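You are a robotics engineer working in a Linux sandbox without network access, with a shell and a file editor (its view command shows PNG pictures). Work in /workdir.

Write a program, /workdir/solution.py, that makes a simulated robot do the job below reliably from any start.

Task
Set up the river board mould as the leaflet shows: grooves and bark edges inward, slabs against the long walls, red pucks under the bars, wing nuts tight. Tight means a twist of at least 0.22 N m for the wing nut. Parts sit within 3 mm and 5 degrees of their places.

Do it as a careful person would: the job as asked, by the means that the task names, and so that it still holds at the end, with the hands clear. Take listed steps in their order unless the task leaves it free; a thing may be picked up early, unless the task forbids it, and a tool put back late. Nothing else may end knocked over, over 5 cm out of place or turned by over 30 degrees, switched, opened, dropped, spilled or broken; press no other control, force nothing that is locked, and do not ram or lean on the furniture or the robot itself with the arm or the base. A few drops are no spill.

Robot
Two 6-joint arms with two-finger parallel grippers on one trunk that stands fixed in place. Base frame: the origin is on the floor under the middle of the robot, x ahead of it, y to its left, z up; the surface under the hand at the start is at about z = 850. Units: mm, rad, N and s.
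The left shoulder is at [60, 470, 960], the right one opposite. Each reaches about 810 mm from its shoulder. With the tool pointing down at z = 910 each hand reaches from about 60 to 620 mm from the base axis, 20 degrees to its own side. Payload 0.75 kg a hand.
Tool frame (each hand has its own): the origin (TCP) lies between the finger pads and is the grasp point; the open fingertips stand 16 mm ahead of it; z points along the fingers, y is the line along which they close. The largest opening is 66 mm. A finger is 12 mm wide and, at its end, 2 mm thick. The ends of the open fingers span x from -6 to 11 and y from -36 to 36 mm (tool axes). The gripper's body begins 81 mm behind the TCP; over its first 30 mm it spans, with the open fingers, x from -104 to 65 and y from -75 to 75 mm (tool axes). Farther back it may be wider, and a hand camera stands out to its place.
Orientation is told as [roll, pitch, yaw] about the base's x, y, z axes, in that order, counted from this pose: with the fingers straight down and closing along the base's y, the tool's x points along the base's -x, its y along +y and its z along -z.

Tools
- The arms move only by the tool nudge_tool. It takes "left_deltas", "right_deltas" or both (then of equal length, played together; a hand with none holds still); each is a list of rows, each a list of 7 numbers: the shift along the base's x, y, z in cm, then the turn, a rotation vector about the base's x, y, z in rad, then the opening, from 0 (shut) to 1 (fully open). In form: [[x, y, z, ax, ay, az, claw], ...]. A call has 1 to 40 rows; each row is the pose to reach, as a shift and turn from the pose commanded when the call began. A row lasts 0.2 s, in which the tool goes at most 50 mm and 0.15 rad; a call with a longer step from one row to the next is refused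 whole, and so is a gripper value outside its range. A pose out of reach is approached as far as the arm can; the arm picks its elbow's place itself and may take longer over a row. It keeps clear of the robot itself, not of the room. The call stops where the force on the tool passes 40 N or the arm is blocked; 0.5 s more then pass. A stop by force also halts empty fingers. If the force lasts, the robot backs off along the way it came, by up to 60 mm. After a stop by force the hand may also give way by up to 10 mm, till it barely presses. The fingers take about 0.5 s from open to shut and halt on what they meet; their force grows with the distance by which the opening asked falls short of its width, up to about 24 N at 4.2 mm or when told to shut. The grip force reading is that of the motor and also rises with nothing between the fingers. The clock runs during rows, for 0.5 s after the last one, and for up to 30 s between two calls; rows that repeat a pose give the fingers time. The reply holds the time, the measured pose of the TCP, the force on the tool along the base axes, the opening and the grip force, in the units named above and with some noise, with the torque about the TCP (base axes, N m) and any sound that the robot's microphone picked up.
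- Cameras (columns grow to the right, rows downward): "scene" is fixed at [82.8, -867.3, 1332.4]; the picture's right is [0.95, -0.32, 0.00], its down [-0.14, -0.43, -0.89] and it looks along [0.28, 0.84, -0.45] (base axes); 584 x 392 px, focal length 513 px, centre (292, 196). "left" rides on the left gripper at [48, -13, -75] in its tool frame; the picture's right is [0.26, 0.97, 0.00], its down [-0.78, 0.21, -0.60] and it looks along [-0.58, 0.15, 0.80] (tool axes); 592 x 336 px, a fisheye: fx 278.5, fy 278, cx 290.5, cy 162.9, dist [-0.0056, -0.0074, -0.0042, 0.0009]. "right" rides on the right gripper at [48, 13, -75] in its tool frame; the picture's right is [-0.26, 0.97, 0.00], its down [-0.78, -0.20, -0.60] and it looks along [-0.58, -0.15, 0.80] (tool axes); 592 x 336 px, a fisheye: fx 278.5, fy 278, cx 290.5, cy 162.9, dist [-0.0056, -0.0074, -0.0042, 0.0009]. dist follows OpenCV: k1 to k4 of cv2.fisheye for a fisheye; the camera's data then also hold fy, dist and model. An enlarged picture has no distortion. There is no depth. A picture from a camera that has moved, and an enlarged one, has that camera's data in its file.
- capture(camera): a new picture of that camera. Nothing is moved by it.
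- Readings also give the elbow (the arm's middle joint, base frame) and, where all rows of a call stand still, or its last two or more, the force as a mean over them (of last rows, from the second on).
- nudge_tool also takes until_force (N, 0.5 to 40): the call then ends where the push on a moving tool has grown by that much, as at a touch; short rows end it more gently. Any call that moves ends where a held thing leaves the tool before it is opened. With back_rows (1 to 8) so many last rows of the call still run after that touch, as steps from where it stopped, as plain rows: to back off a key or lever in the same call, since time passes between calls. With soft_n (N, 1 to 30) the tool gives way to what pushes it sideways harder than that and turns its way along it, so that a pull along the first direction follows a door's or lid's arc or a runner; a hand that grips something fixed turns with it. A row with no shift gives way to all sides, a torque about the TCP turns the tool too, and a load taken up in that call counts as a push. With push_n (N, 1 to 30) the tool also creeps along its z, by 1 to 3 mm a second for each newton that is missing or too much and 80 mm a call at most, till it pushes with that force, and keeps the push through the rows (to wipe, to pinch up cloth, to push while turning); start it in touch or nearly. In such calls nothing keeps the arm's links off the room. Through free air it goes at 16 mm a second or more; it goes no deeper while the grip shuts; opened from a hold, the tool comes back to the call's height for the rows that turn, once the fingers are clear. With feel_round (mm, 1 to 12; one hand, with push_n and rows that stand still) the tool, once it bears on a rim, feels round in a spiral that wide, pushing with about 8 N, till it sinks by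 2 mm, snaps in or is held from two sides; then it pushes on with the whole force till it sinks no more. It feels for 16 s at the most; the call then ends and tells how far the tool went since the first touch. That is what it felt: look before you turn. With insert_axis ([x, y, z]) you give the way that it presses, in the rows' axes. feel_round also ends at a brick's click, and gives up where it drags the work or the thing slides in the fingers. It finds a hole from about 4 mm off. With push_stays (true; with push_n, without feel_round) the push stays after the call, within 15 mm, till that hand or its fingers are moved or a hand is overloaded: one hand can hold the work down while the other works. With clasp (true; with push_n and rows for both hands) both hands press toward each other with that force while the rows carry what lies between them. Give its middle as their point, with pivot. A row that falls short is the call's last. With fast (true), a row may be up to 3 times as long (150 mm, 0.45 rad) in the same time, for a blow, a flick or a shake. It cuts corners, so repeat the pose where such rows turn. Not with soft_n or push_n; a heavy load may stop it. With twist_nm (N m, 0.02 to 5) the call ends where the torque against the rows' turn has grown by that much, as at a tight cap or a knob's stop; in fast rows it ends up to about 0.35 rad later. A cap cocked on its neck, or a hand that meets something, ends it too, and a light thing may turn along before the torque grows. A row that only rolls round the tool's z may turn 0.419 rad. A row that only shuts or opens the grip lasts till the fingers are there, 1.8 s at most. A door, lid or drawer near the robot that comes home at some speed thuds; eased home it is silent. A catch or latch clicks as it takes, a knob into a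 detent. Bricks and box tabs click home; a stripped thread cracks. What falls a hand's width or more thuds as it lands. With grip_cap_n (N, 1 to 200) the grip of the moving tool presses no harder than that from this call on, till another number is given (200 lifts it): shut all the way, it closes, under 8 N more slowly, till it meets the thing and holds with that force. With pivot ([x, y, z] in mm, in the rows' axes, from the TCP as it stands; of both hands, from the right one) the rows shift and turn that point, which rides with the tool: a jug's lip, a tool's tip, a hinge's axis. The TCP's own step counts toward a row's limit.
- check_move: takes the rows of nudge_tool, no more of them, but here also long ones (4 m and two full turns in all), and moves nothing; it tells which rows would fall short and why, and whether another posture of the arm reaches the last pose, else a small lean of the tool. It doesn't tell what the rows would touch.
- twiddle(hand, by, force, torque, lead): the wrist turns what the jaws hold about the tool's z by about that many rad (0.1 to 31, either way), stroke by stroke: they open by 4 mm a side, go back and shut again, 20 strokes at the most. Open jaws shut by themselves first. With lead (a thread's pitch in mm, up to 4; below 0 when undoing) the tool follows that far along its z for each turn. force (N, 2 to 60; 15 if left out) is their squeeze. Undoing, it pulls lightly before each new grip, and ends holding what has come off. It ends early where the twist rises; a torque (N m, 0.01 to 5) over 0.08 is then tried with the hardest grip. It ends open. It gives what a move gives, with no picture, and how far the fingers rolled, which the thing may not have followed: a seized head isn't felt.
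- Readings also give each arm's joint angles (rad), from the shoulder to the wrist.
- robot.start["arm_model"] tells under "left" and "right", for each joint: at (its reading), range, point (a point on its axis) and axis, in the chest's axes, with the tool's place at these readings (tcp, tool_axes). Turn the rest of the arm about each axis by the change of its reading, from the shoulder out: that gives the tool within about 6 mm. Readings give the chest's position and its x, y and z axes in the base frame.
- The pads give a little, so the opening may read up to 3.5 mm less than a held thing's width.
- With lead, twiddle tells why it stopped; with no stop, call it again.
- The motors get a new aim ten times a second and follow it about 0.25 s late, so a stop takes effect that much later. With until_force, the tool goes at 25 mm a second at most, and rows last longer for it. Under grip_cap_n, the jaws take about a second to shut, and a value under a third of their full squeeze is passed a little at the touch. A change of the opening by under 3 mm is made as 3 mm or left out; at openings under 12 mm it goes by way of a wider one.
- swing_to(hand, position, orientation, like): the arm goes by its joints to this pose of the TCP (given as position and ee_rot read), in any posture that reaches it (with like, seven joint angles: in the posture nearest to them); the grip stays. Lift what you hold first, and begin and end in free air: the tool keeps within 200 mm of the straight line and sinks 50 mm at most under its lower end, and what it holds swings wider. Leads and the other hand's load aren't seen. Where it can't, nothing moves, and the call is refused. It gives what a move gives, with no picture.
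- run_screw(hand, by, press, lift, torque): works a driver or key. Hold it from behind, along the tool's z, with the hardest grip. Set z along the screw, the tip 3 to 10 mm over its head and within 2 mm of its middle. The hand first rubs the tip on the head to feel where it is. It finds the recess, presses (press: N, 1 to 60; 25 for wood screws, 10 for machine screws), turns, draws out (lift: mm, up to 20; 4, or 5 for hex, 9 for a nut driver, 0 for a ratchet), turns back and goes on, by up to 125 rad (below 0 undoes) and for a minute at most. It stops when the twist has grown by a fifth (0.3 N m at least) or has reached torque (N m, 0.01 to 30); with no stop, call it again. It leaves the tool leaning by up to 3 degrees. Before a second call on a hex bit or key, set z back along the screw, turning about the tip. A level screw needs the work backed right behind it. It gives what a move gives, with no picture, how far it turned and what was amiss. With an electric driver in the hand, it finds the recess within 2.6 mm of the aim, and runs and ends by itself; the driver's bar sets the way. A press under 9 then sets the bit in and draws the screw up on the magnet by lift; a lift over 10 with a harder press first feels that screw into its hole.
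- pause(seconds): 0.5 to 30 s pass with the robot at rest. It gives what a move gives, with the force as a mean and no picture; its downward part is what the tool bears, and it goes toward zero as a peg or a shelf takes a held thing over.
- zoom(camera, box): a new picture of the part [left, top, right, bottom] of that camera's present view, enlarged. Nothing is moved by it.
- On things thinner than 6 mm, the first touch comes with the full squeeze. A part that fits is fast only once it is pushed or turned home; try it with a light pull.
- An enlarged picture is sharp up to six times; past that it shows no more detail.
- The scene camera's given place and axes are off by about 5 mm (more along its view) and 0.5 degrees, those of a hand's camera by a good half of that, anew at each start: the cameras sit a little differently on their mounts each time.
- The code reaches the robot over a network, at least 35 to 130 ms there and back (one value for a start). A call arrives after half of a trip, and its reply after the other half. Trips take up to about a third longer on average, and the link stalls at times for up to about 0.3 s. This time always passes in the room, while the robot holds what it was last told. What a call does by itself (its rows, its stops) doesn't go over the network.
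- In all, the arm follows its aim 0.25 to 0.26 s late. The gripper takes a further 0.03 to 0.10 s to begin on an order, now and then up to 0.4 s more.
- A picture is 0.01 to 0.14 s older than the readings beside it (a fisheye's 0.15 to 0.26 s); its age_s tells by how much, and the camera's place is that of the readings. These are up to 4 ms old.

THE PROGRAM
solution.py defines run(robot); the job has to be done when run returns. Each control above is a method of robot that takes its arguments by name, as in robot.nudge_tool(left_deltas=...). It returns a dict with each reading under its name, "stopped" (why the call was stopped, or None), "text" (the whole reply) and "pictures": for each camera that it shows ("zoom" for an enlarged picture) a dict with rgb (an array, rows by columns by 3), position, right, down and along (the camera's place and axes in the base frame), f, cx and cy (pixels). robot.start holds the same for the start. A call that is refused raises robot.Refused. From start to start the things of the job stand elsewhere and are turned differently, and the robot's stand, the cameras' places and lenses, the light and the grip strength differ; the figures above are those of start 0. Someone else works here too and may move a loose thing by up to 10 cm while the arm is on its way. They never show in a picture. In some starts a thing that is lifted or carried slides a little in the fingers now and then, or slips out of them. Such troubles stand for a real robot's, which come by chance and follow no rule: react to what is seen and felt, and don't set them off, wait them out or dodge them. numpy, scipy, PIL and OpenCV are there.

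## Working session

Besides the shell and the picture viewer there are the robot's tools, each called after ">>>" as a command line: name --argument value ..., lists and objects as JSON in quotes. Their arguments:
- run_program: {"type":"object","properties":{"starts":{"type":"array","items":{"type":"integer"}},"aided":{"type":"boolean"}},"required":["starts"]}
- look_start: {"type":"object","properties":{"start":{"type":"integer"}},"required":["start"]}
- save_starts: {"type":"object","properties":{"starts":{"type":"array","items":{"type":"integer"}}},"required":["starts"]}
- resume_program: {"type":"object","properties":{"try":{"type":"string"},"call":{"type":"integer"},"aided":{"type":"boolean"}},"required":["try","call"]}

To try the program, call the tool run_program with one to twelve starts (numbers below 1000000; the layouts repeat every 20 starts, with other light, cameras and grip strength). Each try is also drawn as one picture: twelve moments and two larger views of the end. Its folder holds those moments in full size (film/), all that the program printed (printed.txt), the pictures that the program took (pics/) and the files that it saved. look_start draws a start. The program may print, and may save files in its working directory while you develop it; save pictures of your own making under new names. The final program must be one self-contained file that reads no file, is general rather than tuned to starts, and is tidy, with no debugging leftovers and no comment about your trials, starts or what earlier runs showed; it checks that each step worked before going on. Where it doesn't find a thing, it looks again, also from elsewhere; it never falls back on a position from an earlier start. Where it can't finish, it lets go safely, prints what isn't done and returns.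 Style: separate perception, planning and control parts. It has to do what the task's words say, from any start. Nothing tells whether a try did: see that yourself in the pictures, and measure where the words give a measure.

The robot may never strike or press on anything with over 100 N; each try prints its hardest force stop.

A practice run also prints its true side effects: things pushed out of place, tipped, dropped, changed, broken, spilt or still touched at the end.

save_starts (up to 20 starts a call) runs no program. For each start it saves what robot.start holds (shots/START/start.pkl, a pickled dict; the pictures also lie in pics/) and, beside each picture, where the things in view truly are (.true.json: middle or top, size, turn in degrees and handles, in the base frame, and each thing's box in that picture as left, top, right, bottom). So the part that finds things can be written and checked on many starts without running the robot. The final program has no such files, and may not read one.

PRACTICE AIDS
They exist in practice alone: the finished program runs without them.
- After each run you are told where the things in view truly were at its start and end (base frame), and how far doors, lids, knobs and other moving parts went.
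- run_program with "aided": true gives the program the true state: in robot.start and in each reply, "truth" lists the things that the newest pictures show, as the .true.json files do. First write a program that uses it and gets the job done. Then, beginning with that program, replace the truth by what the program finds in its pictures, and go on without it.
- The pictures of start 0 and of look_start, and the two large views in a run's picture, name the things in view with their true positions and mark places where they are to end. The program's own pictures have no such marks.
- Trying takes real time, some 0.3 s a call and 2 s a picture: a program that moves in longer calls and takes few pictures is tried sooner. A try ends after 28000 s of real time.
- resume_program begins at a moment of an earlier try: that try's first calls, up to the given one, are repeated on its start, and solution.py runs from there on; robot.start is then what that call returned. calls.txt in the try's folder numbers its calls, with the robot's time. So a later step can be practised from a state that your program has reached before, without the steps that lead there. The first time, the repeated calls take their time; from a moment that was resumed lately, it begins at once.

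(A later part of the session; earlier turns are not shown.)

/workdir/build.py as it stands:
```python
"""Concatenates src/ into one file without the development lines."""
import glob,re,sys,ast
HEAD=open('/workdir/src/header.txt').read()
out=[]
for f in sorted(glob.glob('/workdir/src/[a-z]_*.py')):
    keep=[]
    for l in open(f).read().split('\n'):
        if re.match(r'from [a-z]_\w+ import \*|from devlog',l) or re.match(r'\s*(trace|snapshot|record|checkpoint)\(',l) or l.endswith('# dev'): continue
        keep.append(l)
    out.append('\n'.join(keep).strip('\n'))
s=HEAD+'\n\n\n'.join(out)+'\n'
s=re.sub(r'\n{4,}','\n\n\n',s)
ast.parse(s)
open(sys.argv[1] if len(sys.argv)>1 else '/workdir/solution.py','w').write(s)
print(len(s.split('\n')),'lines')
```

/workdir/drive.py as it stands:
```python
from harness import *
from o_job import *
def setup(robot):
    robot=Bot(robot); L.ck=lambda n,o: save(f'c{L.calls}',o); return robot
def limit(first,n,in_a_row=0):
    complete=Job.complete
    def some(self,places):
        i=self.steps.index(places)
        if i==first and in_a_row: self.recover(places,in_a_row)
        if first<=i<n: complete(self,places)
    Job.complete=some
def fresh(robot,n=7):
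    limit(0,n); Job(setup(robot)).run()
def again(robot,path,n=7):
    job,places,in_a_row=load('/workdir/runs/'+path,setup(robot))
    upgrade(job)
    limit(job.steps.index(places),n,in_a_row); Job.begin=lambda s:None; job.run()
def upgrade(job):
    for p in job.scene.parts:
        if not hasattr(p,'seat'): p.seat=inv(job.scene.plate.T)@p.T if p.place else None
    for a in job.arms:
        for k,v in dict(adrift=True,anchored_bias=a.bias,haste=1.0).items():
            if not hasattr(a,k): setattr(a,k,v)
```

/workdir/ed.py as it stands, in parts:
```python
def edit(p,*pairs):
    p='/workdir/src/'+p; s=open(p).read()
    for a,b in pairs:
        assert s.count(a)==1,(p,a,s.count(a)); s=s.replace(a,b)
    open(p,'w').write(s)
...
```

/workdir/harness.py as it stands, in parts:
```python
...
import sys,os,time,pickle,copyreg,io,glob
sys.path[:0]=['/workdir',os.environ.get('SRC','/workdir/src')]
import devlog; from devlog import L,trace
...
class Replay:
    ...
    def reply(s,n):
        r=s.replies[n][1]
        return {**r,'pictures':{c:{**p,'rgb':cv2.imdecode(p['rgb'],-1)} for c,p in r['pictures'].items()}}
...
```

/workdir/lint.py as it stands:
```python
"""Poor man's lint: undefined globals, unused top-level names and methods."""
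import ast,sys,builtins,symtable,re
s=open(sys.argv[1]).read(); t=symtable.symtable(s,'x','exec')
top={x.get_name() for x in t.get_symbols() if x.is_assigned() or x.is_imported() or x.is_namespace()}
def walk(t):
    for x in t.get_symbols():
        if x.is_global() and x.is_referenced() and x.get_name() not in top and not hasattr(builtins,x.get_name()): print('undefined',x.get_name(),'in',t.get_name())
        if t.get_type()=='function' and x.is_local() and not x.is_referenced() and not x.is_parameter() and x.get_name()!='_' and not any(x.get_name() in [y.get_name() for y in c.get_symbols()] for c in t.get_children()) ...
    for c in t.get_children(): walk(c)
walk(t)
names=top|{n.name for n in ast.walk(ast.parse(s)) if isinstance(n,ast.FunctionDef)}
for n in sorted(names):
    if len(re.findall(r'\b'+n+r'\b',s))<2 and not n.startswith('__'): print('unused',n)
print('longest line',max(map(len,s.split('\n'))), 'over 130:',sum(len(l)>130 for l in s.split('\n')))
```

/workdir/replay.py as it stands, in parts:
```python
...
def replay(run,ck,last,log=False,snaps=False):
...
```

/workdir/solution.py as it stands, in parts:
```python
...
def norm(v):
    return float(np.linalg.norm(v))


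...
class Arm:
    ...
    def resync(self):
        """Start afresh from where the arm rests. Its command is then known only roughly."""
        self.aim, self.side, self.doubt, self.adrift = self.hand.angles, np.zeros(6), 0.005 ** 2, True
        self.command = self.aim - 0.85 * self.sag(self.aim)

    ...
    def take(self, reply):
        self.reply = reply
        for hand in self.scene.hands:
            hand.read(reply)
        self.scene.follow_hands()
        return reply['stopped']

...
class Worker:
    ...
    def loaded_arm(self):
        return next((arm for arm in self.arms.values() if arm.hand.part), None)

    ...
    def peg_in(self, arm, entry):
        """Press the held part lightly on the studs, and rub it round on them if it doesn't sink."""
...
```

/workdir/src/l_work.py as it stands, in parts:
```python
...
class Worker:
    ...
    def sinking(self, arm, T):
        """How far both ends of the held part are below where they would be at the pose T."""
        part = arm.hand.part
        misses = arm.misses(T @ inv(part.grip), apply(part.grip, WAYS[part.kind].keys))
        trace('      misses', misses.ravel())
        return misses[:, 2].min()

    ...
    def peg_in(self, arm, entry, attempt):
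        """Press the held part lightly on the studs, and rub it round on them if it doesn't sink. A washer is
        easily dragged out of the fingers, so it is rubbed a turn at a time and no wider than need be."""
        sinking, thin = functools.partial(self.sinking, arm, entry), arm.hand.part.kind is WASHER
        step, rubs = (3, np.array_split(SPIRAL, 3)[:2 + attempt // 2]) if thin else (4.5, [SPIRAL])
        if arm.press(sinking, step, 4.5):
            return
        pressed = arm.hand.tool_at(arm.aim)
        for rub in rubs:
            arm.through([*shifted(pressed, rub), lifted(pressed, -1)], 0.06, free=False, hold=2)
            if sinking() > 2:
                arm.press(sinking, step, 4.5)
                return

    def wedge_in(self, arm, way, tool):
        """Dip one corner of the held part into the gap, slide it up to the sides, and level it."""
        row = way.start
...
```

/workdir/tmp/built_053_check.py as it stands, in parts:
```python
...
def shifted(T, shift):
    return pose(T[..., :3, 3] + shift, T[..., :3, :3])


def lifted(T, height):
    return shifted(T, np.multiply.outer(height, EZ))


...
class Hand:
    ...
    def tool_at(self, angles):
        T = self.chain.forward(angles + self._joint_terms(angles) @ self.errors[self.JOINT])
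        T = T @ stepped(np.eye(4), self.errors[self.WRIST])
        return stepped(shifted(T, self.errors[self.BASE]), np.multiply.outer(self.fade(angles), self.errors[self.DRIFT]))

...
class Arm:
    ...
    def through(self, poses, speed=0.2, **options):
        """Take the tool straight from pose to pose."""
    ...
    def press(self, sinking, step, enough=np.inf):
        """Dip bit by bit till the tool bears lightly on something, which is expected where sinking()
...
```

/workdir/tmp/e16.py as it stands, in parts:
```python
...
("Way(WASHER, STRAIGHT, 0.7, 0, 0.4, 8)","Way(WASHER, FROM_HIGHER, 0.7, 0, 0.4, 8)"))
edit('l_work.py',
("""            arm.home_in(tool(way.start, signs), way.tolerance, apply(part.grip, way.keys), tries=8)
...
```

```bash
cd /workdir; cat > tmp/e16b.py <<'E'
import sys; sys.path.insert(0,'/workdir')
from ed import *
edit('l_work.py',
('''        pressed = arm.hand.tool_at(arm.aim)
        for rub in rubs:
            arm.through([*shifted(pressed, rub), lifted(pressed, -1)], 0.06, free=False, hold=2)
            if sinking() > 2:
                arm.press(sinking, step, 4.5)
                return
''','''        for rub in rubs:
            pressed = arm.hand.tool_at(arm.aim)
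            arm.through([*shifted(pressed, rub), lifted(pressed, -1)], 0.06, free=False, hold=2)
            if sinking() > 2:
                arm.press(sinking, step, 4.5)
            if sinking() > 3:
                return
'''))
E
python3 tmp/e16b.py; cat harness.py | sed -n 1,90p
```

```text
"""Development harness: logging, call counting, checkpoints."""
import sys,os,time,pickle,copyreg,io,glob
sys.path[:0]=['/workdir',os.environ.get('SRC','/workdir/src')]
import devlog; from devlog import L,trace
import c_parts, numpy as np, cv2
KINDS={k.name:k for k in vars(c_parts).values() if isinstance(k,c_parts.Kind)}
class Bot:
    def __init__(s,robot):
        s.r=robot; s.start=robot.start; s.Refused=robot.Refused; s.last=robot.start
        L.out=open('log.txt','w'); L.t0=time.time(); L.snap=snap; L.rec=rec; L.ck=save; os.makedirs('snap',exist_ok=True)
    def __getattr__(s,name):
        f=getattr(s.r,name)
        def call(**k):
            r=f(**k); L.calls+=1; L.clock=r.get('clock',L.clock); s.last=r
            if name=='zoom': L.pics+=1
            with open('replies.pk','ab') as g: pickle.dump((L.calls,name,{**r,'pictures':{c:{**p,'rgb':cv2.imencode('.png',p['rgb'])[1]} for c,p in r.get('pictures',{}).items()}}),g)
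            if r.get('stopped'): trace('STOPPED',name,r['stopped'])
            t=r.get('text','')
            for w in ('sound','heard','thud','click','crack'):
                if w in t: trace('SOUND',[l for l in t.split('\n') if w in l][0][:200]); break
            return r
        return call
class P(pickle.Pickler):
    def persistent_id(s,o):
        if isinstance(o,(Bot,Replay)): return 'bot'
        if isinstance(o,c_parts.Kind) and o.name in KINDS: return 'kind:'+o.name
        for k in KINDS.values():
            if o is k.shape: return 'shape:'+k.name
    def reducer_override(s,o):
        if isinstance(o,np.ndarray) and o.ndim==3 and o.shape[0]>300 and o.dtype==np.float32:
            return (unpack,(cv2.imencode('.png',np.clip(o*256,0,65535).astype(np.uint16))[1].tobytes(),))
        return NotImplemented
def unpack(b): return cv2.imdecode(np.frombuffer(b,np.uint8),-1).astype(np.float32)/256
def save(name,obj):
    with open(f'{name}.ck','wb') as f: P(f).dump((L.calls,obj))
    trace('CK',name,'call',L.calls)
def load(path,bot=None):
    class U(pickle.Unpickler):
        def persistent_load(s,p):
            if p=='bot': return bot
            a,b=p.split(':'); return KINDS[b] if a=='kind' else KINDS[b].shape
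    L.calls,obj=U(open(path,'rb')).load(); return obj
def snap(shot,bodies,label='',others=()):
    from viz import draw
    im=draw(shot,list(bodies),list(others),label=f'{L.calls} {label}')
    cv2.imwrite(f'snap/{L.calls:04d}_{label.replace(" ","_")}.jpg',im,[cv2.IMWRITE_JPEG_QUALITY,90])
def rec(a):
    n=a.hand.name; r=a.reply
    with open('rec.txt','a') as f: print(L.calls,L.clock,int(n=='right'),*np.r_[a.command,a.hand.angles,a.bias,r[n+'_force'],r[n+'_moment'],a.hand.load_torques(a.hand.angles)*a.bearing].round(5),file=f)

class Replay:
    """Gives the recorded replies of a run, whatever is asked."""
    class Refused(Exception): pass
    class End(BaseException): pass
    def __init__(s,run,last=10**9):
        s.replies={}; s.end=last
        with open(f'/workdir/runs/{run}/replies.pk','rb') as f:
            while True:
                try: n,name,r=pickle.load(f)
                except EOFError: break
                s.replies[n]=(name,r)
    def reply(s,n):
        r=s.replies[n][1]
        return {**r,'pictures':{c:{**p,'rgb':cv2.imdecode(p['rgb'],-1)} for c,p in r['pictures'].items()}}
    def __getattr__(s,name):
        def call(**k):
            L.calls+=1
            if L.calls>s.end or L.calls not in s.replies or s.replies[L.calls][0]!=name: raise Replay.End(L.calls,name)
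            L.clock=s.replies[L.calls][1].get('clock',L.clock)
            return s.reply(L.calls)
        return call
```

```bash
cd /workdir; cat > tmp/smoke16.py <<'E'
import sys; sys.path.insert(0,'/workdir')
from replay import *
job=replay('055_start126',593,606,log=False)
L.out=sys.stdout
w=job.worker; arm=w.loaded_arm(); print(arm.hand.part.name)
bot=arm.robot
class M:
    def __init__(s,seq): s.seq=list(seq)
    def nudge_tool(s,**k):
        n=s.seq.pop(0) if len(s.seq)>1 else s.seq[0]
        d=np.array(k['right_deltas']); print('   rows',len(d),'max',np.abs(d[:,:3]).max(0).round(2),'->',n); return bot.reply(n)
place=min(job.steps[5],key=lambda p:norm((w.plate.T@p.T)[:3,3]-arm.hand.part.at))
entry=lifted(w.plate.T@place.T,place.entry)
arm.take(bot.reply(613))
for att,seq in ((0,[614,615,616,617,618,619,619]),(2,[614,615,616,617,618,619,619,632,633]),(0,[617,618,618,632,633])):
    arm.take(bot.reply(613)); arm.resync(); arm.robot=M(seq); print('attempt',att); w.peg_in(arm,entry,att)
E
python3 tmp/smoke16.py 2>&1 | tail -60; python3 build.py; python3 lint.py solution.py | grep -v "unused local"; awk 'length>130' solution.py; wc -l solution.py; cp solution.py tmp/built_056.py; rm -rf tmp/src_ctx16a; cp -r src tmp/src_ctx16a; diff tmp/built_053.py solution.py
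```

```text
END (607, 'nudge_tool')
washer
attempt 0
[607 1085s 2r]       misses [ 1.15  0.36 -0.81  1.15  0.36 -0.81]
   rows 3 max [0.08 0.03 0.99] -> 614
[607 1085s 2r]       misses [ 0.76  0.03 -1.11  0.76  0.03 -1.11]
   rows 3 max [0.  0.  0.3] -> 615
[607 1085s 2r]       misses [ 0.25  0.09 -1.14  0.25  0.09 -1.14]
   rows 3 max [0.  0.  0.3] -> 616
[607 1085s 2r]       misses [ 0.48  0.02 -0.92  0.48  0.02 -0.92]
   rows 3 max [0.  0.  0.3] -> 617
[607 1085s 2r]       misses [0.36 0.24 1.19 0.36 0.24 1.19]
   rows 3 max [0.  0.  0.3] -> 618
[607 1085s 2r]       misses [0.38 0.03 1.97 0.38 0.03 1.97]
   rows 10 max [0.38 0.26 2.18] -> 619
[607 1085s 2r]       misses [-0.34 -0.35  1.06 -0.34 -0.35  1.06]
[607 1085s 2r]       misses [-0.34 -0.35  1.06 -0.34 -0.35  1.06]
   rows 12 max [0.54 0.42 2.11] -> 619
[607 1085s 2r]       misses [-0.34 -0.35  1.06 -0.34 -0.35  1.06]
[607 1085s 2r]       misses [-0.34 -0.35  1.06 -0.34 -0.35  1.06]
attempt 2
[607 1085s 2r]       misses [ 1.15  0.36 -0.81  1.15  0.36 -0.81]
   rows 3 max [0.08 0.03 0.99] -> 614
[607 1085s 2r]       misses [ 0.76  0.03 -1.11  0.76  0.03 -1.11]
   rows 3 max [0.  0.  0.3] -> 615
[607 1085s 2r]       misses [ 0.25  0.09 -1.14  0.25  0.09 -1.14]
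   rows 3 max [0.  0.  0.3] -> 616
[607 1085s 2r]       misses [ 0.48  0.02 -0.92  0.48  0.02 -0.92]
   rows 3 max [0.  0.  0.3] -> 617
[607 1085s 2r]       misses [0.36 0.24 1.19 0.36 0.24 1.19]
   rows 3 max [0.  0.  0.3] -> 618
[607 1085s 2r]       misses [0.38 0.03 1.97 0.38 0.03 1.97]
   rows 10 max [0.38 0.26 2.18] -> 619
[607 1085s 2r]       misses [-0.34 -0.35  1.06 -0.34 -0.35  1.06]
[607 1085s 2r]       misses [-0.34 -0.35  1.06 -0.34 -0.35  1.06]
   rows 12 max [0.54 0.42 2.11] -> 619
[607 1085s 2r]       misses [-0.34 -0.35  1.06 -0.34 -0.35  1.06]
[607 1085s 2r]       misses [-0.34 -0.35  1.06 -0.34 -0.35  1.06]
   rows 15 max [0.69 0.52 2.11] -> 632
[607 1085s 2r]       misses [0.5  0.44 4.14 0.5  0.44 4.14]
[607 1085s 2r]       misses [0.5  0.44 4.14 0.5  0.44 4.14]
   rows 3 max [0.   0.   2.47] -> 633
[607 1085s 2r]       misses [0.75 1.03 8.72 0.75 1.03 8.72]
[607 1085s 2r]       misses [0.75 1.03 8.72 0.75 1.03 8.72]
attempt 0
[607 1085s 2r]       misses [ 1.15  0.36 -0.81  1.15  0.36 -0.81]
   rows 3 max [0.08 0.03 0.99] -> 617
[607 1085s 2r]       misses [0.36 0.24 1.19 0.36 0.24 1.19]
   rows 3 max [0.  0.  0.3] -> 618
[607 1085s 2r]       misses [0.38 0.03 1.97 0.38 0.03 1.97]
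   rows 3 max [0.  0.  0.3] -> 618
[607 1085s 2r]       misses [0.38 0.03 1.97 0.38 0.03 1.97]
   rows 10 max [0.38 0.27 2.18] -> 632
[607 1085s 2r]       misses [0.5  0.44 4.14 0.5  0.44 4.14]
[607 1085s 2r]       misses [0.5  0.44 4.14 0.5  0.44 4.14]
   rows 3 max [0.01 0.03 2.47] -> 633
[607 1085s 2r]       misses [0.75 1.03 8.72 0.75 1.03 8.72]
[607 1085s 2r]       misses [0.75 1.03 8.72 0.75 1.03 8.72]
3138 lines
longest line 130 over 130: 0
3137 solution.py
1336c1336
<     return not any(clearance(body, other, 0) < -3 or alike_at_sight(other) and norm((body.at - other.at)[:2]) < 12
---
>     return not any(clearance(body, other, 0) < -3 or alike_at_sight(other) and norm((body.at - other.at) * [1, 1, 0.5]) < 12
1344c1344
<     for score, T in guess(kind, shots, region, levels, borne, count + 3):
---
>     for score, T in guess(kind, shots, region, levels, borne, count + 3 + sum(other.shape is kind.shape for other in others)):
1952c1952
< STRAIGHT = [(0, 0, 3, 0, 0)]
---
> STRAIGHT, FROM_HIGHER = [(0, 0, 3, 0, 0)], [(0, 0, 6, 0, 0)]
1956c1956
< SPIRAL = [(r * np.cos(a), r * np.sin(a), 0) for r, a in zip(np.linspace(1.5, 4.5, 25), np.arange(25) * np.pi / 4)]
---
> SPIRAL = np.array([r * level(a) for r, a in zip(np.linspace(1.5, 4.5, 25), np.arange(25) * np.pi / 4)])
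1981c1981
<     Way(WASHER, STRAIGHT, 0.7, 0, 0.4, 8), Way(NUT, STRAIGHT, 0.7, 0, 0.3, 6))}
---
>     Way(WASHER, FROM_HIGHER, 0.7, 0, 0.4, 8), Way(NUT, STRAIGHT, 0.7, 0, 0.3, 6))}
2578c2578
<             arm.home_in(tool(way.start, signs), way.tolerance, apply(part.grip, way.keys), tries=8)
---
>             arm.home_in(tool(way.start, signs), way.tolerance, apply(part.grip, way.keys), 3 if part.kind is WASHER else 1.5, 8)
2582c2582
<                 self.peg_in(arm, entry())
---
>                 self.peg_in(arm, entry(), attempt)
2592,2595c2592,2599
<     def peg_in(self, arm, entry):
<         """Press the held part lightly on the studs, and rub it round on them if it doesn't sink."""
<         sinking, step = functools.partial(self.sinking, arm, entry), 3 if arm.hand.part.kind is WASHER else 4.5
<         if not arm.press(sinking, step, 4.5):
---
>     def peg_in(self, arm, entry, attempt):
>         """Press the held part lightly on the studs, and rub it round on them if it doesn't sink. A washer is
>         easily dragged out of the fingers, so it is rubbed a turn at a time and no wider than need be."""
>         sinking, thin = functools.partial(self.sinking, arm, entry), arm.hand.part.kind is WASHER
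>         step, rubs = (3, np.array_split(SPIRAL, 3)[:2 + attempt // 2]) if thin else (4.5, [SPIRAL])
>         if arm.press(sinking, step, 4.5):
>             return
>         for rub in rubs:
2597c2601
<             arm.through([*shifted(pressed, np.array(SPIRAL)), lifted(pressed, -1)], 0.06, free=False, hold=2)
---
>             arm.through([*shifted(pressed, rub), lifted(pressed, -1)], 0.06, free=False, hold=2)
2599a2604,2605
>             if sinking() > 3:
>                 return
```

>>> run_program --starts '[132,133,134,135,136,137,138,139,140,141,142,143]'

```text
start 132: the program ran to its end; ended at 1817 s after 969 calls; force stops 0; side effects: none; picture: runs/056_start132/film.png
truly, at the start (base frame, mm): long mould wall middle [526.0, 10.0, 882.0], turned -96.0 degrees; end wall middle [433.0, 427.0, 882.0], turned -96.0 degrees; clamp bar middle [390.0, -199.0, 870.0], turned -96.0 degrees; long mould wall middle [570.0, -31.0, 882.0], turned -88.0 degrees; end wall middle [508.0, 548.0, 877.0], turned 42.0 degrees; clamp bar middle [384.0, -259.0, 870.0], turned -96.0 degrees; walnut slab middle [455.0, 250.0, 874.0], turned 174.0 degrees; ash slab middle [465.0, 341.0, 874.0], turned 174.0 degrees; pressure puck middle [283.0, -309.0, 869.0], turned -96.0 degrees; wide washer middle [278.0, -361.0, 871.0], turned -96.0 degrees; pressure puck middle [353.0, -316.0, 869.0], turned -96.0 degrees; wide washer middle [347.0, -368.0, 871.0], turned -96.0 degrees; pressure puck middle [422.0, -323.0, 869.0], turned -96.0 degrees; wide washer middle [417.0, -375.0, 871.0], turned -96.0 degrees; pressure puck middle [536.0, -351.0, 869.0], turned 102.0 degrees; wide washer middle [487.0, -383.0, 871.0], turned -96.0 degrees
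truly, at the end (base frame, mm): long mould wall middle [289.0, 36.0, 899.0], turned -96.0 degrees; end wall middle [393.0, 177.0, 899.0], turned 84.0 degrees; clamp bar middle [369.0, -54.0, 927.0], turned -96.0 degrees; long mould wall middle [465.0, 18.0, 899.0], turned 84.0 degrees; end wall middle [361.0, -123.0, 899.0], turned 84.0 degrees; clamp bar middle [386.0, 105.0, 927.0], turned -96.0 degrees; walnut slab middle [329.0, 33.0, 891.0], turned -96.0 degrees; ash slab middle [425.0, 21.0, 891.0], turned 84.0 degrees; pressure puck middle [317.0, -48.0, 911.0], turned -12.0 degrees; wide washer middle [456.0, -62.0, 936.0], turned 81.0 degrees; pressure puck middle [421.0, -59.0, 911.0], turned 16.0 degrees; wide washer middle [282.0, -44.0, 936.0], turned 111.0 degrees; pressure puck middle [333.0, 112.0, 911.0], turned -100.0 degrees; wide washer middle [298.0, 115.0, 936.0], turned 80.0 degrees; pressure puck middle [440.0, 101.0, 911.0], turned 23.0 degrees; wing nut middle [456.0, -62.0, 947.0], turned -10.0 degrees
Setback in step 4: lost sight of the walnut slab
Setback in step 6: lost sight of the bar
The mould is set up.

start 133: the program ran to its end; ended at 1727 s after 914 calls; force stops 0; side effects: none; picture: runs/056_start133/film.png
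truly, at the start (base frame, mm): long mould wall middle [527.0, 10.0, 882.0], turned -96.0 degrees; end wall middle [463.0, 415.0, 882.0], turned 95.0 degrees; clamp bar middle [390.0, -199.0, 870.0], turned -96.0 degrees; long mould wall middle [586.0, 4.0, 882.0], turned 84.0 degrees; end wall middle [554.0, 529.0, 879.0], turned -155.0 degrees; clamp bar middle [384.0, -259.0, 870.0], turned -96.0 degrees; walnut slab middle [455.0, 250.0, 874.0], turned 174.0 degrees; ash slab middle [465.0, 341.0, 874.0], turned 174.0 degrees; pressure puck middle [283.0, -309.0, 869.0], turned -96.0 degrees; wide washer middle [278.0, -361.0, 871.0], turned -96.0 degrees; pressure puck middle [346.0, -322.0, 869.0], turned 161.0 degrees; wide washer middle [347.0, -368.0, 871.0], turned -96.0 degrees; pressure puck middle [422.0, -323.0, 869.0], turned -96.0 degrees; wide washer middle [417.0, -375.0, 871.0], turned -96.0 degrees; pressure puck middle [551.0, -303.0, 869.0], turned 58.0 degrees; wide washer middle [487.0, -383.0, 871.0], turned -96.0 degrees
truly, at the end (base frame, mm): long mould wall middle [289.0, 36.0, 899.0], turned -96.0 degrees; end wall middle [393.0, 176.0, 899.0], turned -96.0 degrees; clamp bar middle [370.0, -53.0, 927.0], turned -96.0 degrees; long mould wall middle [465.0, 18.0, 899.0], turned 84.0 degrees; end wall middle [360.0, -123.0, 899.0], turned -96.0 degrees; clamp bar middle [385.0, 105.0, 927.0], turned -96.0 degrees; walnut slab middle [329.0, 33.0, 891.0], turned -96.0 degrees; ash slab middle [424.0, 20.0, 891.0], turned 84.0 degrees; pressure puck middle [315.0, -48.0, 911.0], turned -102.0 degrees; wide washer middle [456.0, -63.0, 936.0], turned -157.0 degrees; pressure puck middle [421.0, -59.0, 911.0], turned -54.0 degrees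; wide washer middle [282.0, -45.0, 936.0], turned -28.0 degrees; pressure puck middle [437.0, 101.0, 911.0], turned 59.0 degrees; wide washer middle [298.0, 114.0, 936.0], turned 55.0 degrees; pressure puck middle [331.0, 113.0, 911.0], turned -128.0 degrees; wide washer middle [472.0, 97.0, 936.0], turned -2.0 degrees
Setback in step 8: lost sight of the wing nut
The mould is set up.

start 134: the program ran to its end; ended at 1965 s after 912 calls; force stops 1, the hardest at 40 N; side effects: none; picture: runs/056_start134/film.png
truly, at the start (base frame, mm): long mould wall middle [508.0, -3.0, 882.0], turned 89.0 degrees; end wall middle [433.0, 427.0, 882.0], turned -96.0 degrees; clamp bar middle [390.0, -199.0, 870.0], turned -96.0 degrees; long mould wall middle [586.0, 4.0, 882.0], turned 84.0 degrees; end wall middle [489.0, 499.0, 882.0], turned 102.0 degrees; clamp bar middle [384.0, -259.0, 870.0], turned -96.0 degrees; walnut slab middle [455.0, 250.0, 874.0], turned 174.0 degrees; ash slab middle [465.0, 341.0, 874.0], turned 174.0 degrees; pressure puck middle [283.0, -309.0, 869.0], turned -96.0 degrees; wide washer middle [278.0, -361.0, 871.0], turned -96.0 degrees; pressure puck middle [353.0, -316.0, 869.0], turned -96.0 degrees; wide washer middle [347.0, -368.0, 871.0], turned -96.0 degrees; pressure puck middle [422.0, -323.0, 869.0], turned -96.0 degrees; wide washer middle [417.0, -376.0, 871.0], turned -96.0 degrees; pressure puck middle [514.0, -373.0, 869.0], turned -42.0 degrees; wide washer middle [487.0, -383.0, 871.0], turned -96.0 degrees
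truly, at the end (base frame, mm): long mould wall middle [472.0, 10.0, 899.0], turned 82.0 degrees; end wall middle [407.0, 171.0, 899.0], turned 82.0 degrees; clamp bar middle [374.0, -56.0, 927.0], turned -98.0 degrees; long mould wall middle [297.0, 36.0, 899.0], turned -98.0 degrees; end wall middle [364.0, -126.0, 899.0], turned -98.0 degrees; clamp bar middle [397.0, 101.0, 927.0], turned -98.0 degrees; walnut slab middle [337.0, 31.0, 891.0], turned -98.0 degrees; ash slab middle [431.0, 15.0, 891.0], turned 82.0 degrees; pressure puck middle [425.0, -64.0, 911.0], turned 121.0 degrees; wide washer middle [459.0, -69.0, 936.0], turned 67.0 degrees; pressure puck middle [319.0, -50.0, 911.0], turned -104.0 degrees; wide washer middle [286.0, -44.0, 936.0], turned 62.0 degrees; pressure puck middle [449.0, 94.0, 911.0], turned -153.0 degrees; wide washer middle [309.0, 115.0, 936.0], turned 28.0 degrees; pressure puck middle [340.0, 111.0, 911.0], turned 10.0 degrees; wide washer middle [483.0, 90.0, 936.0], turned 86.0 degrees
Setback in step 2: stopped in row 6 (right hand): the force on the tool passed its limit at 40 N (the readings are from after the stop); the commanded pose is now the measured one
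Setback in step 2: stopped in row 10 (right hand): the arm was blocked; the commanded pose is now the measured one
Setback in step 3: lost sight of the end wall
The mould is set up.

start 135: the program ran to its end; ended at 2034 s after 1111 calls; force stops 0; side effects: none; picture: runs/056_start135/film.png
truly, at the start (base frame, mm): long mould wall middle [527.0, 60.0, 882.0], turned -96.0 degrees; end wall middle [433.0, 477.0, 882.0], turned -96.0 degrees; clamp bar middle [390.0, -149.0, 870.0], turned -96.0 degrees; long mould wall middle [586.0, 54.0, 882.0], turned 84.0 degrees; end wall middle [509.0, 617.0, 870.0], turned 90.0 degrees; clamp bar middle [384.0, -209.0, 870.0], turned -96.0 degrees; walnut slab middle [455.0, 300.0, 874.0], turned 174.0 degrees; ash slab middle [465.0, 391.0, 874.0], turned 174.0 degrees; pressure puck middle [283.0, -259.0, 869.0], turned -96.0 degrees; wide washer middle [278.0, -311.0, 871.0], turned -96.0 degrees; pressure puck middle [353.0, -266.0, 869.0], turned -96.0 degrees; wide washer middle [347.0, -318.0, 871.0], turned -96.0 degrees; pressure puck middle [422.0, -273.0, 869.0], turned -96.0 degrees; wide washer middle [417.0, -326.0, 871.0], turned -96.0 degrees; pressure puck middle [514.0, -266.0, 869.0], turned 3.0 degrees; wide washer middle [487.0, -333.0, 871.0], turned -96.0 degrees
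truly, at the end (base frame, mm): long mould wall middle [291.0, 85.0, 899.0], turned -95.0 degrees; end wall middle [393.0, 227.0, 899.0], turned 85.0 degrees; clamp bar middle [372.0, -4.0, 927.0], turned -95.0 degrees; long mould wall middle [467.0, 69.0, 899.0], turned 85.0 degrees; end wall middle [365.0, -73.0, 899.0], turned 85.0 degrees; clamp bar middle [387.0, 155.0, 927.0], turned 85.0 degrees; walnut slab middle [331.0, 80.0, 891.0], turned -95.0 degrees; ash slab middle [426.0, 71.0, 891.0], turned 85.0 degrees; pressure puck middle [424.0, -9.0, 911.0], turned 83.0 degrees; wide washer middle [458.0, -11.0, 936.0], turned 80.0 degrees; pressure puck middle [319.0, 0.0, 911.0], turned 49.0 degrees; wide washer middle [285.0, 5.0, 936.0], turned 64.0 degrees; pressure puck middle [332.0, 162.0, 911.0], turned 139.0 degrees; wide washer middle [473.0, 148.0, 936.0], turned 175.0 degrees; pressure puck middle [440.0, 151.0, 911.0], turned 148.0 degrees; wide washer middle [299.0, 164.0, 936.0], turned 5.0 degrees
Setback in step 3: lost sight of the end wall
Setback in step 3: found no way in
Setback in step 6: lost sight of the bar
Setback in step 8: stopped in row 1 (left hand): the held thing left the tool; the commanded pose is now the measured one
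The mould is set up.

start 136: the program ran to its end; ended at 1839 s after 948 calls; force stops 0; side effects: none; picture: runs/056_start136/film.png
truly, at the start (base frame, mm): long mould wall middle [527.0, 10.0, 882.0], turned -96.0 degrees; end wall middle [370.0, 510.0, 882.0], turned -133.0 degrees; clamp bar middle [390.0, -199.0, 870.0], turned -96.0 degrees; long mould wall middle [586.0, 4.0, 882.0], turned 84.0 degrees; end wall middle [549.0, 539.0, 877.0], turned -49.0 degrees; clamp bar middle [384.0, -259.0, 870.0], turned -96.0 degrees; walnut slab middle [455.0, 250.0, 874.0], turned 174.0 degrees; ash slab middle [465.0, 341.0, 874.0], turned 174.0 degrees; pressure puck middle [283.0, -309.0, 869.0], turned -96.0 degrees; wide washer middle [278.0, -361.0, 871.0], turned -96.0 degrees; pressure puck middle [353.0, -316.0, 869.0], turned -96.0 degrees; wide washer middle [347.0, -368.0, 871.0], turned -96.0 degrees; pressure puck middle [422.0, -323.0, 869.0], turned -96.0 degrees; wide washer middle [417.0, -376.0, 871.0], turned -96.0 degrees; pressure puck middle [514.0, -351.0, 869.0], turned -120.0 degrees; wide washer middle [487.0, -383.0, 871.0], turned -96.0 degrees
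truly, at the end (base frame, mm): long mould wall middle [289.0, 35.0, 899.0], turned -96.0 degrees; end wall middle [393.0, 176.0, 899.0], turned -96.0 degrees; clamp bar middle [370.0, -54.0, 927.0], turned -96.0 degrees; long mould wall middle [465.0, 17.0, 899.0], turned 84.0 degrees; end wall middle [361.0, -123.0, 899.0], turned 84.0 degrees; clamp bar middle [386.0, 105.0, 927.0], turned 84.0 degrees; walnut slab middle [329.0, 31.0, 891.0], turned -96.0 degrees; ash slab middle [425.0, 20.0, 891.0], turned 84.0 degrees; pressure puck middle [315.0, -49.0, 911.0], turned 78.0 degrees; wide washer middle [456.0, -63.0, 936.0], turned -168.0 degrees; pressure puck middle [422.0, -59.0, 911.0], turned 33.0 degrees; wide washer middle [282.0, -46.0, 936.0], turned 23.0 degrees; pressure puck middle [439.0, 101.0, 911.0], turned 144.0 degrees; wide washer middle [299.0, 114.0, 936.0], turned 81.0 degrees; pressure puck middle [332.0, 111.0, 911.0], turned 98.0 degrees; wide washer middle [472.0, 96.0, 936.0], turned 1.0 degrees
Setback in step 4: lost sight of the walnut slab
The mould is set up.

start 137: the program ran to its end; ended at 1661 s after 880 calls; force stops 0; side effects: none; picture: runs/056_start137/film.png
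truly, at the start (base frame, mm): long mould wall middle [527.0, -40.0, 882.0], turned -96.0 degrees; end wall middle [388.0, 368.0, 882.0], turned -96.0 degrees; clamp bar middle [390.0, -249.0, 870.0], turned -96.0 degrees; long mould wall middle [586.0, -46.0, 882.0], turned 84.0 degrees; end wall middle [499.0, 502.0, 877.0], turned -153.0 degrees; clamp bar middle [384.0, -309.0, 870.0], turned -96.0 degrees; walnut slab middle [455.0, 200.0, 874.0], turned 174.0 degrees; ash slab middle [465.0, 291.0, 874.0], turned 174.0 degrees; pressure puck middle [283.0, -359.0, 869.0], turned -96.0 degrees; wide washer middle [278.0, -411.0, 871.0], turned -96.0 degrees; pressure puck middle [353.0, -366.0, 869.0], turned -96.0 degrees; wide washer middle [347.0, -418.0, 871.0], turned -96.0 degrees; pressure puck middle [385.0, -368.0, 869.0], turned 147.0 degrees; wide washer middle [417.0, -425.0, 871.0], turned -96.0 degrees; pressure puck middle [542.0, -385.0, 869.0], turned -2.0 degrees; wide washer middle [487.0, -433.0, 871.0], turned -96.0 degrees
truly, at the end (base frame, mm): long mould wall middle [289.0, -14.0, 899.0], turned -96.0 degrees; end wall middle [392.0, 126.0, 899.0], turned -96.0 degrees; clamp bar middle [368.0, -105.0, 927.0], turned -96.0 degrees; long mould wall middle [465.0, -32.0, 899.0], turned 84.0 degrees; end wall middle [360.0, -173.0, 899.0], turned -96.0 degrees; clamp bar middle [386.0, 56.0, 927.0], turned 84.0 degrees; walnut slab middle [329.0, -20.0, 891.0], turned -96.0 degrees; ash slab middle [425.0, -27.0, 891.0], turned 84.0 degrees; pressure puck middle [439.0, 49.0, 911.0], turned 138.0 degrees; wide washer middle [456.0, -112.0, 936.0], turned 18.0 degrees; pressure puck middle [422.0, -109.0, 911.0], turned 33.0 degrees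; wide washer middle [282.0, -95.0, 936.0], turned 59.0 degrees; pressure puck middle [315.0, -98.0, 911.0], turned -67.0 degrees; wide washer middle [298.0, 64.0, 936.0], turned 10.0 degrees; pressure puck middle [331.0, 62.0, 911.0], turned 25.0 degrees; wide washer middle [472.0, 47.0, 936.0], turned 102.0 degrees
Setback in step 4: lost sight of the ash slab
The mould is set up.

start 138: the program ran to its end; ended at 1995 s after 1015 calls; force stops 1, the hardest at 40 N; side effects: none; picture: runs/056_start138/film.png
truly, at the start (base frame, mm): long mould wall middle [527.0, 10.0, 882.0], turned -96.0 degrees; end wall middle [433.0, 427.0, 882.0], turned -96.0 degrees; clamp bar middle [390.0, -199.0, 870.0], turned -96.0 degrees; long mould wall middle [586.0, 4.0, 882.0], turned 84.0 degrees; end wall middle [510.0, 565.0, 877.0], turned 153.0 degrees; clamp bar middle [384.0, -259.0, 870.0], turned -96.0 degrees; walnut slab middle [455.0, 250.0, 874.0], turned 174.0 degrees; ash slab middle [465.0, 341.0, 874.0], turned 174.0 degrees; pressure puck middle [283.0, -309.0, 869.0], turned -96.0 degrees; wide washer middle [278.0, -361.0, 871.0], turned -96.0 degrees; pressure puck middle [353.0, -316.0, 869.0], turned -96.0 degrees; wide washer middle [347.0, -368.0, 871.0], turned -96.0 degrees; pressure puck middle [422.0, -323.0, 869.0], turned -96.0 degrees; wide washer middle [417.0, -376.0, 871.0], turned -96.0 degrees; pressure puck middle [494.0, -334.0, 869.0], turned 62.0 degrees; wide washer middle [487.0, -383.0, 871.0], turned -96.0 degrees
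truly, at the end (base frame, mm): long mould wall middle [289.0, 36.0, 899.0], turned -96.0 degrees; end wall middle [391.0, 177.0, 899.0], turned -96.0 degrees; clamp bar middle [370.0, -53.0, 927.0], turned -96.0 degrees; long mould wall middle [465.0, 18.0, 899.0], turned 84.0 degrees; end wall middle [362.0, -123.0, 899.0], turned -96.0 degrees; clamp bar middle [386.0, 105.0, 927.0], turned 84.0 degrees; walnut slab middle [329.0, 33.0, 891.0], turned -96.0 degrees; ash slab middle [425.0, 24.0, 891.0], turned 84.0 degrees; pressure puck middle [423.0, -59.0, 911.0], turned 34.0 degrees; wide washer middle [457.0, -62.0, 936.0], turned 96.0 degrees; pressure puck middle [316.0, -49.0, 911.0], turned -145.0 degrees; wide washer middle [282.0, -45.0, 936.0], turned -132.0 degrees; pressure puck middle [439.0, 101.0, 911.0], turned 104.0 degrees; wide washer middle [298.0, 114.0, 936.0], turned 101.0 degrees; pressure puck middle [331.0, 111.0, 911.0], turned -19.0 degrees; wide washer middle [472.0, 97.0, 936.0], turned -131.0 degrees
Setback in step 2: stopped in row 6 (right hand): the force on the tool passed its limit at 40 N (the readings are from after the stop); the commanded pose is now the measured one
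Setback in step 3: lost sight of the end wall
Setback in step 3: the part does not go down
Setback in step 3: lost sight of the end wall
The mould is set up.

start 139: the program ran to its end; ended at 1785 s after 937 calls; force stops 0; side effects: none; picture: runs/056_start139/film.png
truly, at the start (base frame, mm): long mould wall middle [577.0, -40.0, 882.0], turned -96.0 degrees; end wall middle [483.0, 377.0, 882.0], turned -96.0 degrees; clamp bar middle [440.0, -249.0, 870.0], turned -96.0 degrees; long mould wall middle [636.0, -46.0, 882.0], turned 84.0 degrees; end wall middle [561.0, 485.0, 870.0], turned 83.0 degrees; clamp bar middle [434.0, -309.0, 870.0], turned -96.0 degrees; walnut slab middle [505.0, 200.0, 874.0], turned 174.0 degrees; ash slab middle [515.0, 291.0, 874.0], turned 174.0 degrees; pressure puck middle [333.0, -359.0, 869.0], turned -96.0 degrees; wide washer middle [328.0, -411.0, 871.0], turned -96.0 degrees; pressure puck middle [403.0, -366.0, 869.0], turned -96.0 degrees; wide washer middle [397.0, -418.0, 871.0], turned -96.0 degrees; pressure puck middle [472.0, -373.0, 869.0], turned -96.0 degrees; wide washer middle [467.0, -425.0, 871.0], turned -96.0 degrees; pressure puck middle [582.0, -447.0, 869.0], turned 29.0 degrees; wide washer middle [537.0, -433.0, 871.0], turned -96.0 degrees
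truly, at the end (base frame, mm): long mould wall middle [335.0, -14.0, 899.0], turned -94.0 degrees; end wall middle [434.0, 130.0, 899.0], turned 86.0 degrees; clamp bar middle [418.0, -100.0, 927.0], turned -94.0 degrees; long mould wall middle [512.0, -27.0, 899.0], turned 86.0 degrees; end wall middle [411.0, -170.0, 899.0], turned -94.0 degrees; clamp bar middle [429.0, 59.0, 927.0], turned 86.0 degrees; walnut slab middle [375.0, -18.0, 891.0], turned -94.0 degrees; ash slab middle [471.0, -23.0, 891.0], turned 86.0 degrees; pressure puck middle [471.0, -104.0, 911.0], turned 35.0 degrees; wide washer middle [505.0, -107.0, 936.0], turned 109.0 degrees; pressure puck middle [365.0, -96.0, 911.0], turned -131.0 degrees; wide washer middle [330.0, -94.0, 936.0], turned -127.0 degrees; pressure puck middle [484.0, 56.0, 911.0], turned 120.0 degrees; wide washer middle [342.0, 66.0, 936.0], turned -34.0 degrees; pressure puck middle [376.0, 62.0, 911.0], turned 54.0 degrees; wide washer middle [517.0, 52.0, 936.0], turned -26.0 degrees
Setback in step 8: lost sight of the wing nut
The mould is set up.

start 140: the program ran to its end; ended at 1742 s after 923 calls; force stops 0; side effects: none; picture: runs/056_start140/film.png
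truly, at the start (base frame, mm): long mould wall middle [527.0, 10.0, 882.0], turned -96.0 degrees; end wall middle [379.0, 487.0, 882.0], turned -62.0 degrees; clamp bar middle [390.0, -199.0, 870.0], turned -96.0 degrees; long mould wall middle [586.0, 4.0, 882.0], turned 84.0 degrees; end wall middle [566.0, 546.0, 876.0], turned -59.0 degrees; clamp bar middle [384.0, -259.0, 870.0], turned -96.0 degrees; walnut slab middle [455.0, 250.0, 874.0], turned 174.0 degrees; ash slab middle [465.0, 341.0, 874.0], turned 174.0 degrees; pressure puck middle [283.0, -309.0, 869.0], turned -96.0 degrees; wide washer middle [278.0, -361.0, 871.0], turned -96.0 degrees; pressure puck middle [353.0, -316.0, 869.0], turned -96.0 degrees; wide washer middle [347.0, -368.0, 871.0], turned -96.0 degrees; pressure puck middle [433.0, -328.0, 869.0], turned 84.0 degrees; wide washer middle [417.0, -376.0, 871.0], turned -96.0 degrees; pressure puck middle [546.0, -366.0, 869.0], turned -24.0 degrees; wing nut middle [271.0, -424.0, 872.0], turned -96.0 degrees
truly, at the end (base frame, mm): long mould wall middle [289.0, 35.0, 899.0], turned -96.0 degrees; end wall middle [394.0, 175.0, 899.0], turned -96.0 degrees; clamp bar middle [370.0, -54.0, 927.0], turned -96.0 degrees; long mould wall middle [465.0, 16.0, 899.0], turned 84.0 degrees; end wall middle [360.0, -124.0, 899.0], turned -96.0 degrees; clamp bar middle [386.0, 104.0, 927.0], turned 84.0 degrees; walnut slab middle [329.0, 32.0, 891.0], turned -96.0 degrees; ash slab middle [424.0, 19.0, 891.0], turned 84.0 degrees; pressure puck middle [422.0, -60.0, 911.0], turned 22.0 degrees; wide washer middle [456.0, -64.0, 936.0], turned 129.0 degrees; pressure puck middle [315.0, -49.0, 911.0], turned 18.0 degrees; wide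 washer middle [282.0, -45.0, 936.0], turned 63.0 degrees; pressure puck middle [440.0, 100.0, 911.0], turned -32.0 degrees; wide washer middle [299.0, 114.0, 936.0], turned 3.0 degrees; pressure puck middle [332.0, 111.0, 911.0], turned 179.0 degrees; wide washer middle [473.0, 95.0, 936.0], turned 1.0 degrees
Setback in step 3: lost sight of the end wall
Setback in step 3: lost sight of the end wall
Setback in step 3: lost sight of the end wall
The mould is set up.

start 141: the program ran to its end; ended at 2081 s after 1042 calls; force stops 0; side effects: none; picture: runs/056_start141/film.png
truly, at the start (base frame, mm): long mould wall middle [577.0, 110.0, 882.0], turned -96.0 degrees; end wall middle [483.0, 527.0, 882.0], turned -96.0 degrees; clamp bar middle [440.0, -99.0, 870.0], turned -96.0 degrees; long mould wall middle [636.0, 104.0, 882.0], turned 84.0 degrees; end wall middle [568.0, 571.0, 882.0], turned -96.0 degrees; clamp bar middle [434.0, -159.0, 870.0], turned -96.0 degrees; walnut slab middle [506.0, 350.0, 874.0], turned 174.0 degrees; ash slab middle [515.0, 441.0, 874.0], turned 174.0 degrees; pressure puck middle [333.0, -209.0, 869.0], turned -96.0 degrees; wide washer middle [328.0, -261.0, 871.0], turned -96.0 degrees; pressure puck middle [403.0, -216.0, 869.0], turned -96.0 degrees; wide washer middle [397.0, -269.0, 871.0], turned -96.0 degrees; pressure puck middle [472.0, -223.0, 869.0], turned -96.0 degrees; wide washer middle [467.0, -276.0, 871.0], turned -96.0 degrees; pressure puck middle [577.0, -223.0, 869.0], turned -26.0 degrees; wide washer middle [537.0, -283.0, 871.0], turned -96.0 degrees
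truly, at the end (base frame, mm): long mould wall middle [340.0, 136.0, 899.0], turned -96.0 degrees; end wall middle [444.0, 276.0, 899.0], turned 84.0 degrees; clamp bar middle [436.0, 205.0, 927.0], turned 84.0 degrees; long mould wall middle [515.0, 118.0, 899.0], turned 84.0 degrees; end wall middle [412.0, -23.0, 899.0], turned -96.0 degrees; clamp bar middle [420.0, 47.0, 927.0], turned -96.0 degrees; walnut slab middle [380.0, 133.0, 891.0], turned -96.0 degrees; ash slab middle [475.0, 120.0, 891.0], turned 84.0 degrees; pressure puck middle [382.0, 211.0, 911.0], turned 2.0 degrees; wide washer middle [507.0, 37.0, 936.0], turned 92.0 degrees; pressure puck middle [365.0, 52.0, 911.0], turned -72.0 degrees; wide washer middle [332.0, 55.0, 936.0], turned 5.0 degrees; pressure puck middle [488.0, 201.0, 911.0], turned 116.0 degrees; wide washer middle [349.0, 214.0, 936.0], turned 138.0 degrees; pressure puck middle [473.0, 42.0, 911.0], turned -92.0 degrees; wide washer middle [523.0, 196.0, 936.0], turned 154.0 degrees
Setback in step 2: lost sight of the long wall
Setback in step 2: lost sight of the long wall
Setback in step 5: lost sight of the puck
The mould is set up.

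start 142: the program ran to its end; ended at 2126 s after 1138 calls; force stops 1, the hardest at 40 N; side effects: rm wall0 is still touched; rm bar1 is still touched; picture: runs/056_start142/film.png
truly, at the start (base frame, mm): long mould wall middle [577.0, -40.0, 882.0], turned -96.0 degrees; end wall middle [483.0, 377.0, 882.0], turned -96.0 degrees; clamp bar middle [440.0, -249.0, 870.0], turned -96.0 degrees; long mould wall middle [636.0, -46.0, 882.0], turned 84.0 degrees; end wall middle [568.0, 421.0, 882.0], turned -96.0 degrees; clamp bar middle [434.0, -309.0, 870.0], turned -96.0 degrees; walnut slab middle [505.0, 200.0, 874.0], turned 174.0 degrees; ash slab middle [515.0, 291.0, 874.0], turned 174.0 degrees; pressure puck middle [333.0, -359.0, 869.0], turned -96.0 degrees; wide washer middle [328.0, -411.0, 871.0], turned -96.0 degrees; pressure puck middle [403.0, -366.0, 869.0], turned -96.0 degrees; wide washer middle [397.0, -418.0, 871.0], turned -96.0 degrees; pressure puck middle [507.0, -366.0, 869.0], turned -17.0 degrees; wide washer middle [467.0, -425.0, 871.0], turned -96.0 degrees; pressure puck middle [573.0, -386.0, 869.0], turned -176.0 degrees; wide washer middle [537.0, -433.0, 871.0], turned -96.0 degrees
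truly, at the end (base frame, mm): long mould wall middle [192.0, -89.0, 828.0], turned -92.0 degrees; end wall middle [271.0, 62.0, 868.0], turned 89.0 degrees; clamp bar middle [250.0, -167.0, 903.0], turned -92.0 degrees; long mould wall middle [342.0, -88.0, 923.0], turned 88.0 degrees; end wall middle [261.0, -239.0, 881.0], turned 89.0 degrees; clamp bar middle [255.0, -7.0, 896.0], turned -92.0 degrees; walnut slab middle [230.0, -91.0, 843.0], turned -92.0 degrees; ash slab middle [268.0, -88.0, 867.0], turned 88.0 degrees; pressure puck middle [206.0, -169.0, 857.0], turned -21.0 degrees; wide washer middle [318.0, -167.0, 957.0], turned 88.0 degrees; pressure puck middle [231.0, -172.0, 873.0], turned 32.0 degrees; wide washer middle [171.0, -167.0, 863.0], turned 167.0 degrees; pressure puck middle [212.0, -8.0, 850.0], turned -65.0 degrees; wide washer middle [176.0, -7.0, 856.0], turned 86.0 degrees; pressure puck middle [236.0, -12.0, 866.0], turned -101.0 degrees; wing nut middle [312.0, -166.0, 967.0], turned -22.0 degrees
Setback in step 3: found no way in
Setback in step 4: lost sight of the walnut slab
Setback in step 8: lost sight of the wing nut
Setback in step 8: stopped in row 17 (left hand): the force on the tool passed its limit at 40 N (the readings are from after the stop); the commanded pose is now the measured one
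Setback in step 8: stopped in row 12 (left hand): the arm was blocked (hand on something outside); the commanded pose is now the measured one
Setback in step 8: stopped in row 8 (left hand): the arm was blocked (hand on something outside); the commanded pose is now the measured one
Setback in step 8: stopped in row 9 (left hand): the arm was blocked (hand on something outside); the commanded pose is now the measured one
Setback in step 8: stopped in row 8 (left hand): the arm was blocked (hand on something outside); the commanded pose is now the measured one
Stopped: the mould was not found again
Not done: wing nut not tight.

start 143: the program ran to its end; ended at 1914 s after 982 calls; force stops 0; side effects: none; picture: runs/056_start143/film.png
truly, at the start (base frame, mm): long mould wall middle [527.0, 10.0, 882.0], turned -96.0 degrees; end wall middle [433.0, 427.0, 882.0], turned -96.0 degrees; clamp bar middle [390.0, -199.0, 870.0], turned -96.0 degrees; long mould wall middle [586.0, 4.0, 882.0], turned 84.0 degrees; end wall middle [553.0, 543.0, 877.0], turned 45.0 degrees; clamp bar middle [384.0, -259.0, 870.0], turned -96.0 degrees; walnut slab middle [455.0, 250.0, 874.0], turned 174.0 degrees; ash slab middle [465.0, 341.0, 874.0], turned 174.0 degrees; pressure puck middle [283.0, -309.0, 869.0], turned -96.0 degrees; wide washer middle [278.0, -361.0, 871.0], turned -96.0 degrees; pressure puck middle [353.0, -316.0, 869.0], turned -96.0 degrees; wide washer middle [347.0, -368.0, 871.0], turned -96.0 degrees; pressure puck middle [436.0, -331.0, 869.0], turned 6.0 degrees; wide washer middle [417.0, -375.0, 871.0], turned -96.0 degrees; pressure puck middle [518.0, -349.0, 869.0], turned 44.0 degrees; wide washer middle [487.0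, -383.0, 871.0], turned -96.0 degrees
truly, at the end (base frame, mm): long mould wall middle [290.0, 35.0, 899.0], turned -96.0 degrees; end wall middle [392.0, 176.0, 899.0], turned -96.0 degrees; clamp bar middle [370.0, -53.0, 927.0], turned 84.0 degrees; long mould wall middle [465.0, 18.0, 899.0], turned 84.0 degrees; end wall middle [362.0, -123.0, 899.0], turned -96.0 degrees; clamp bar middle [386.0, 104.0, 927.0], turned 84.0 degrees; walnut slab middle [330.0, 33.0, 891.0], turned -96.0 degrees; ash slab middle [425.0, 20.0, 891.0], turned 84.0 degrees; pressure puck middle [422.0, -61.0, 911.0], turned -74.0 degrees; wide washer middle [457.0, -63.0, 936.0], turned 141.0 degrees; pressure puck middle [315.0, -48.0, 911.0], turned -146.0 degrees; wide washer middle [282.0, -45.0, 936.0], turned -107.0 degrees; pressure puck middle [438.0, 99.0, 911.0], turned -133.0 degrees; wide washer middle [299.0, 115.0, 936.0], turned 34.0 degrees; pressure puck middle [332.0, 112.0, 911.0], turned 20.0 degrees; wide washer middle [473.0, 96.0, 936.0], turned -30.0 degrees
Setback in step 2: stopped in row 8 (left hand): the held thing left the tool; the commanded pose is now the measured one
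Setback in step 5: lost sight of the puck
The mould is set up.
```

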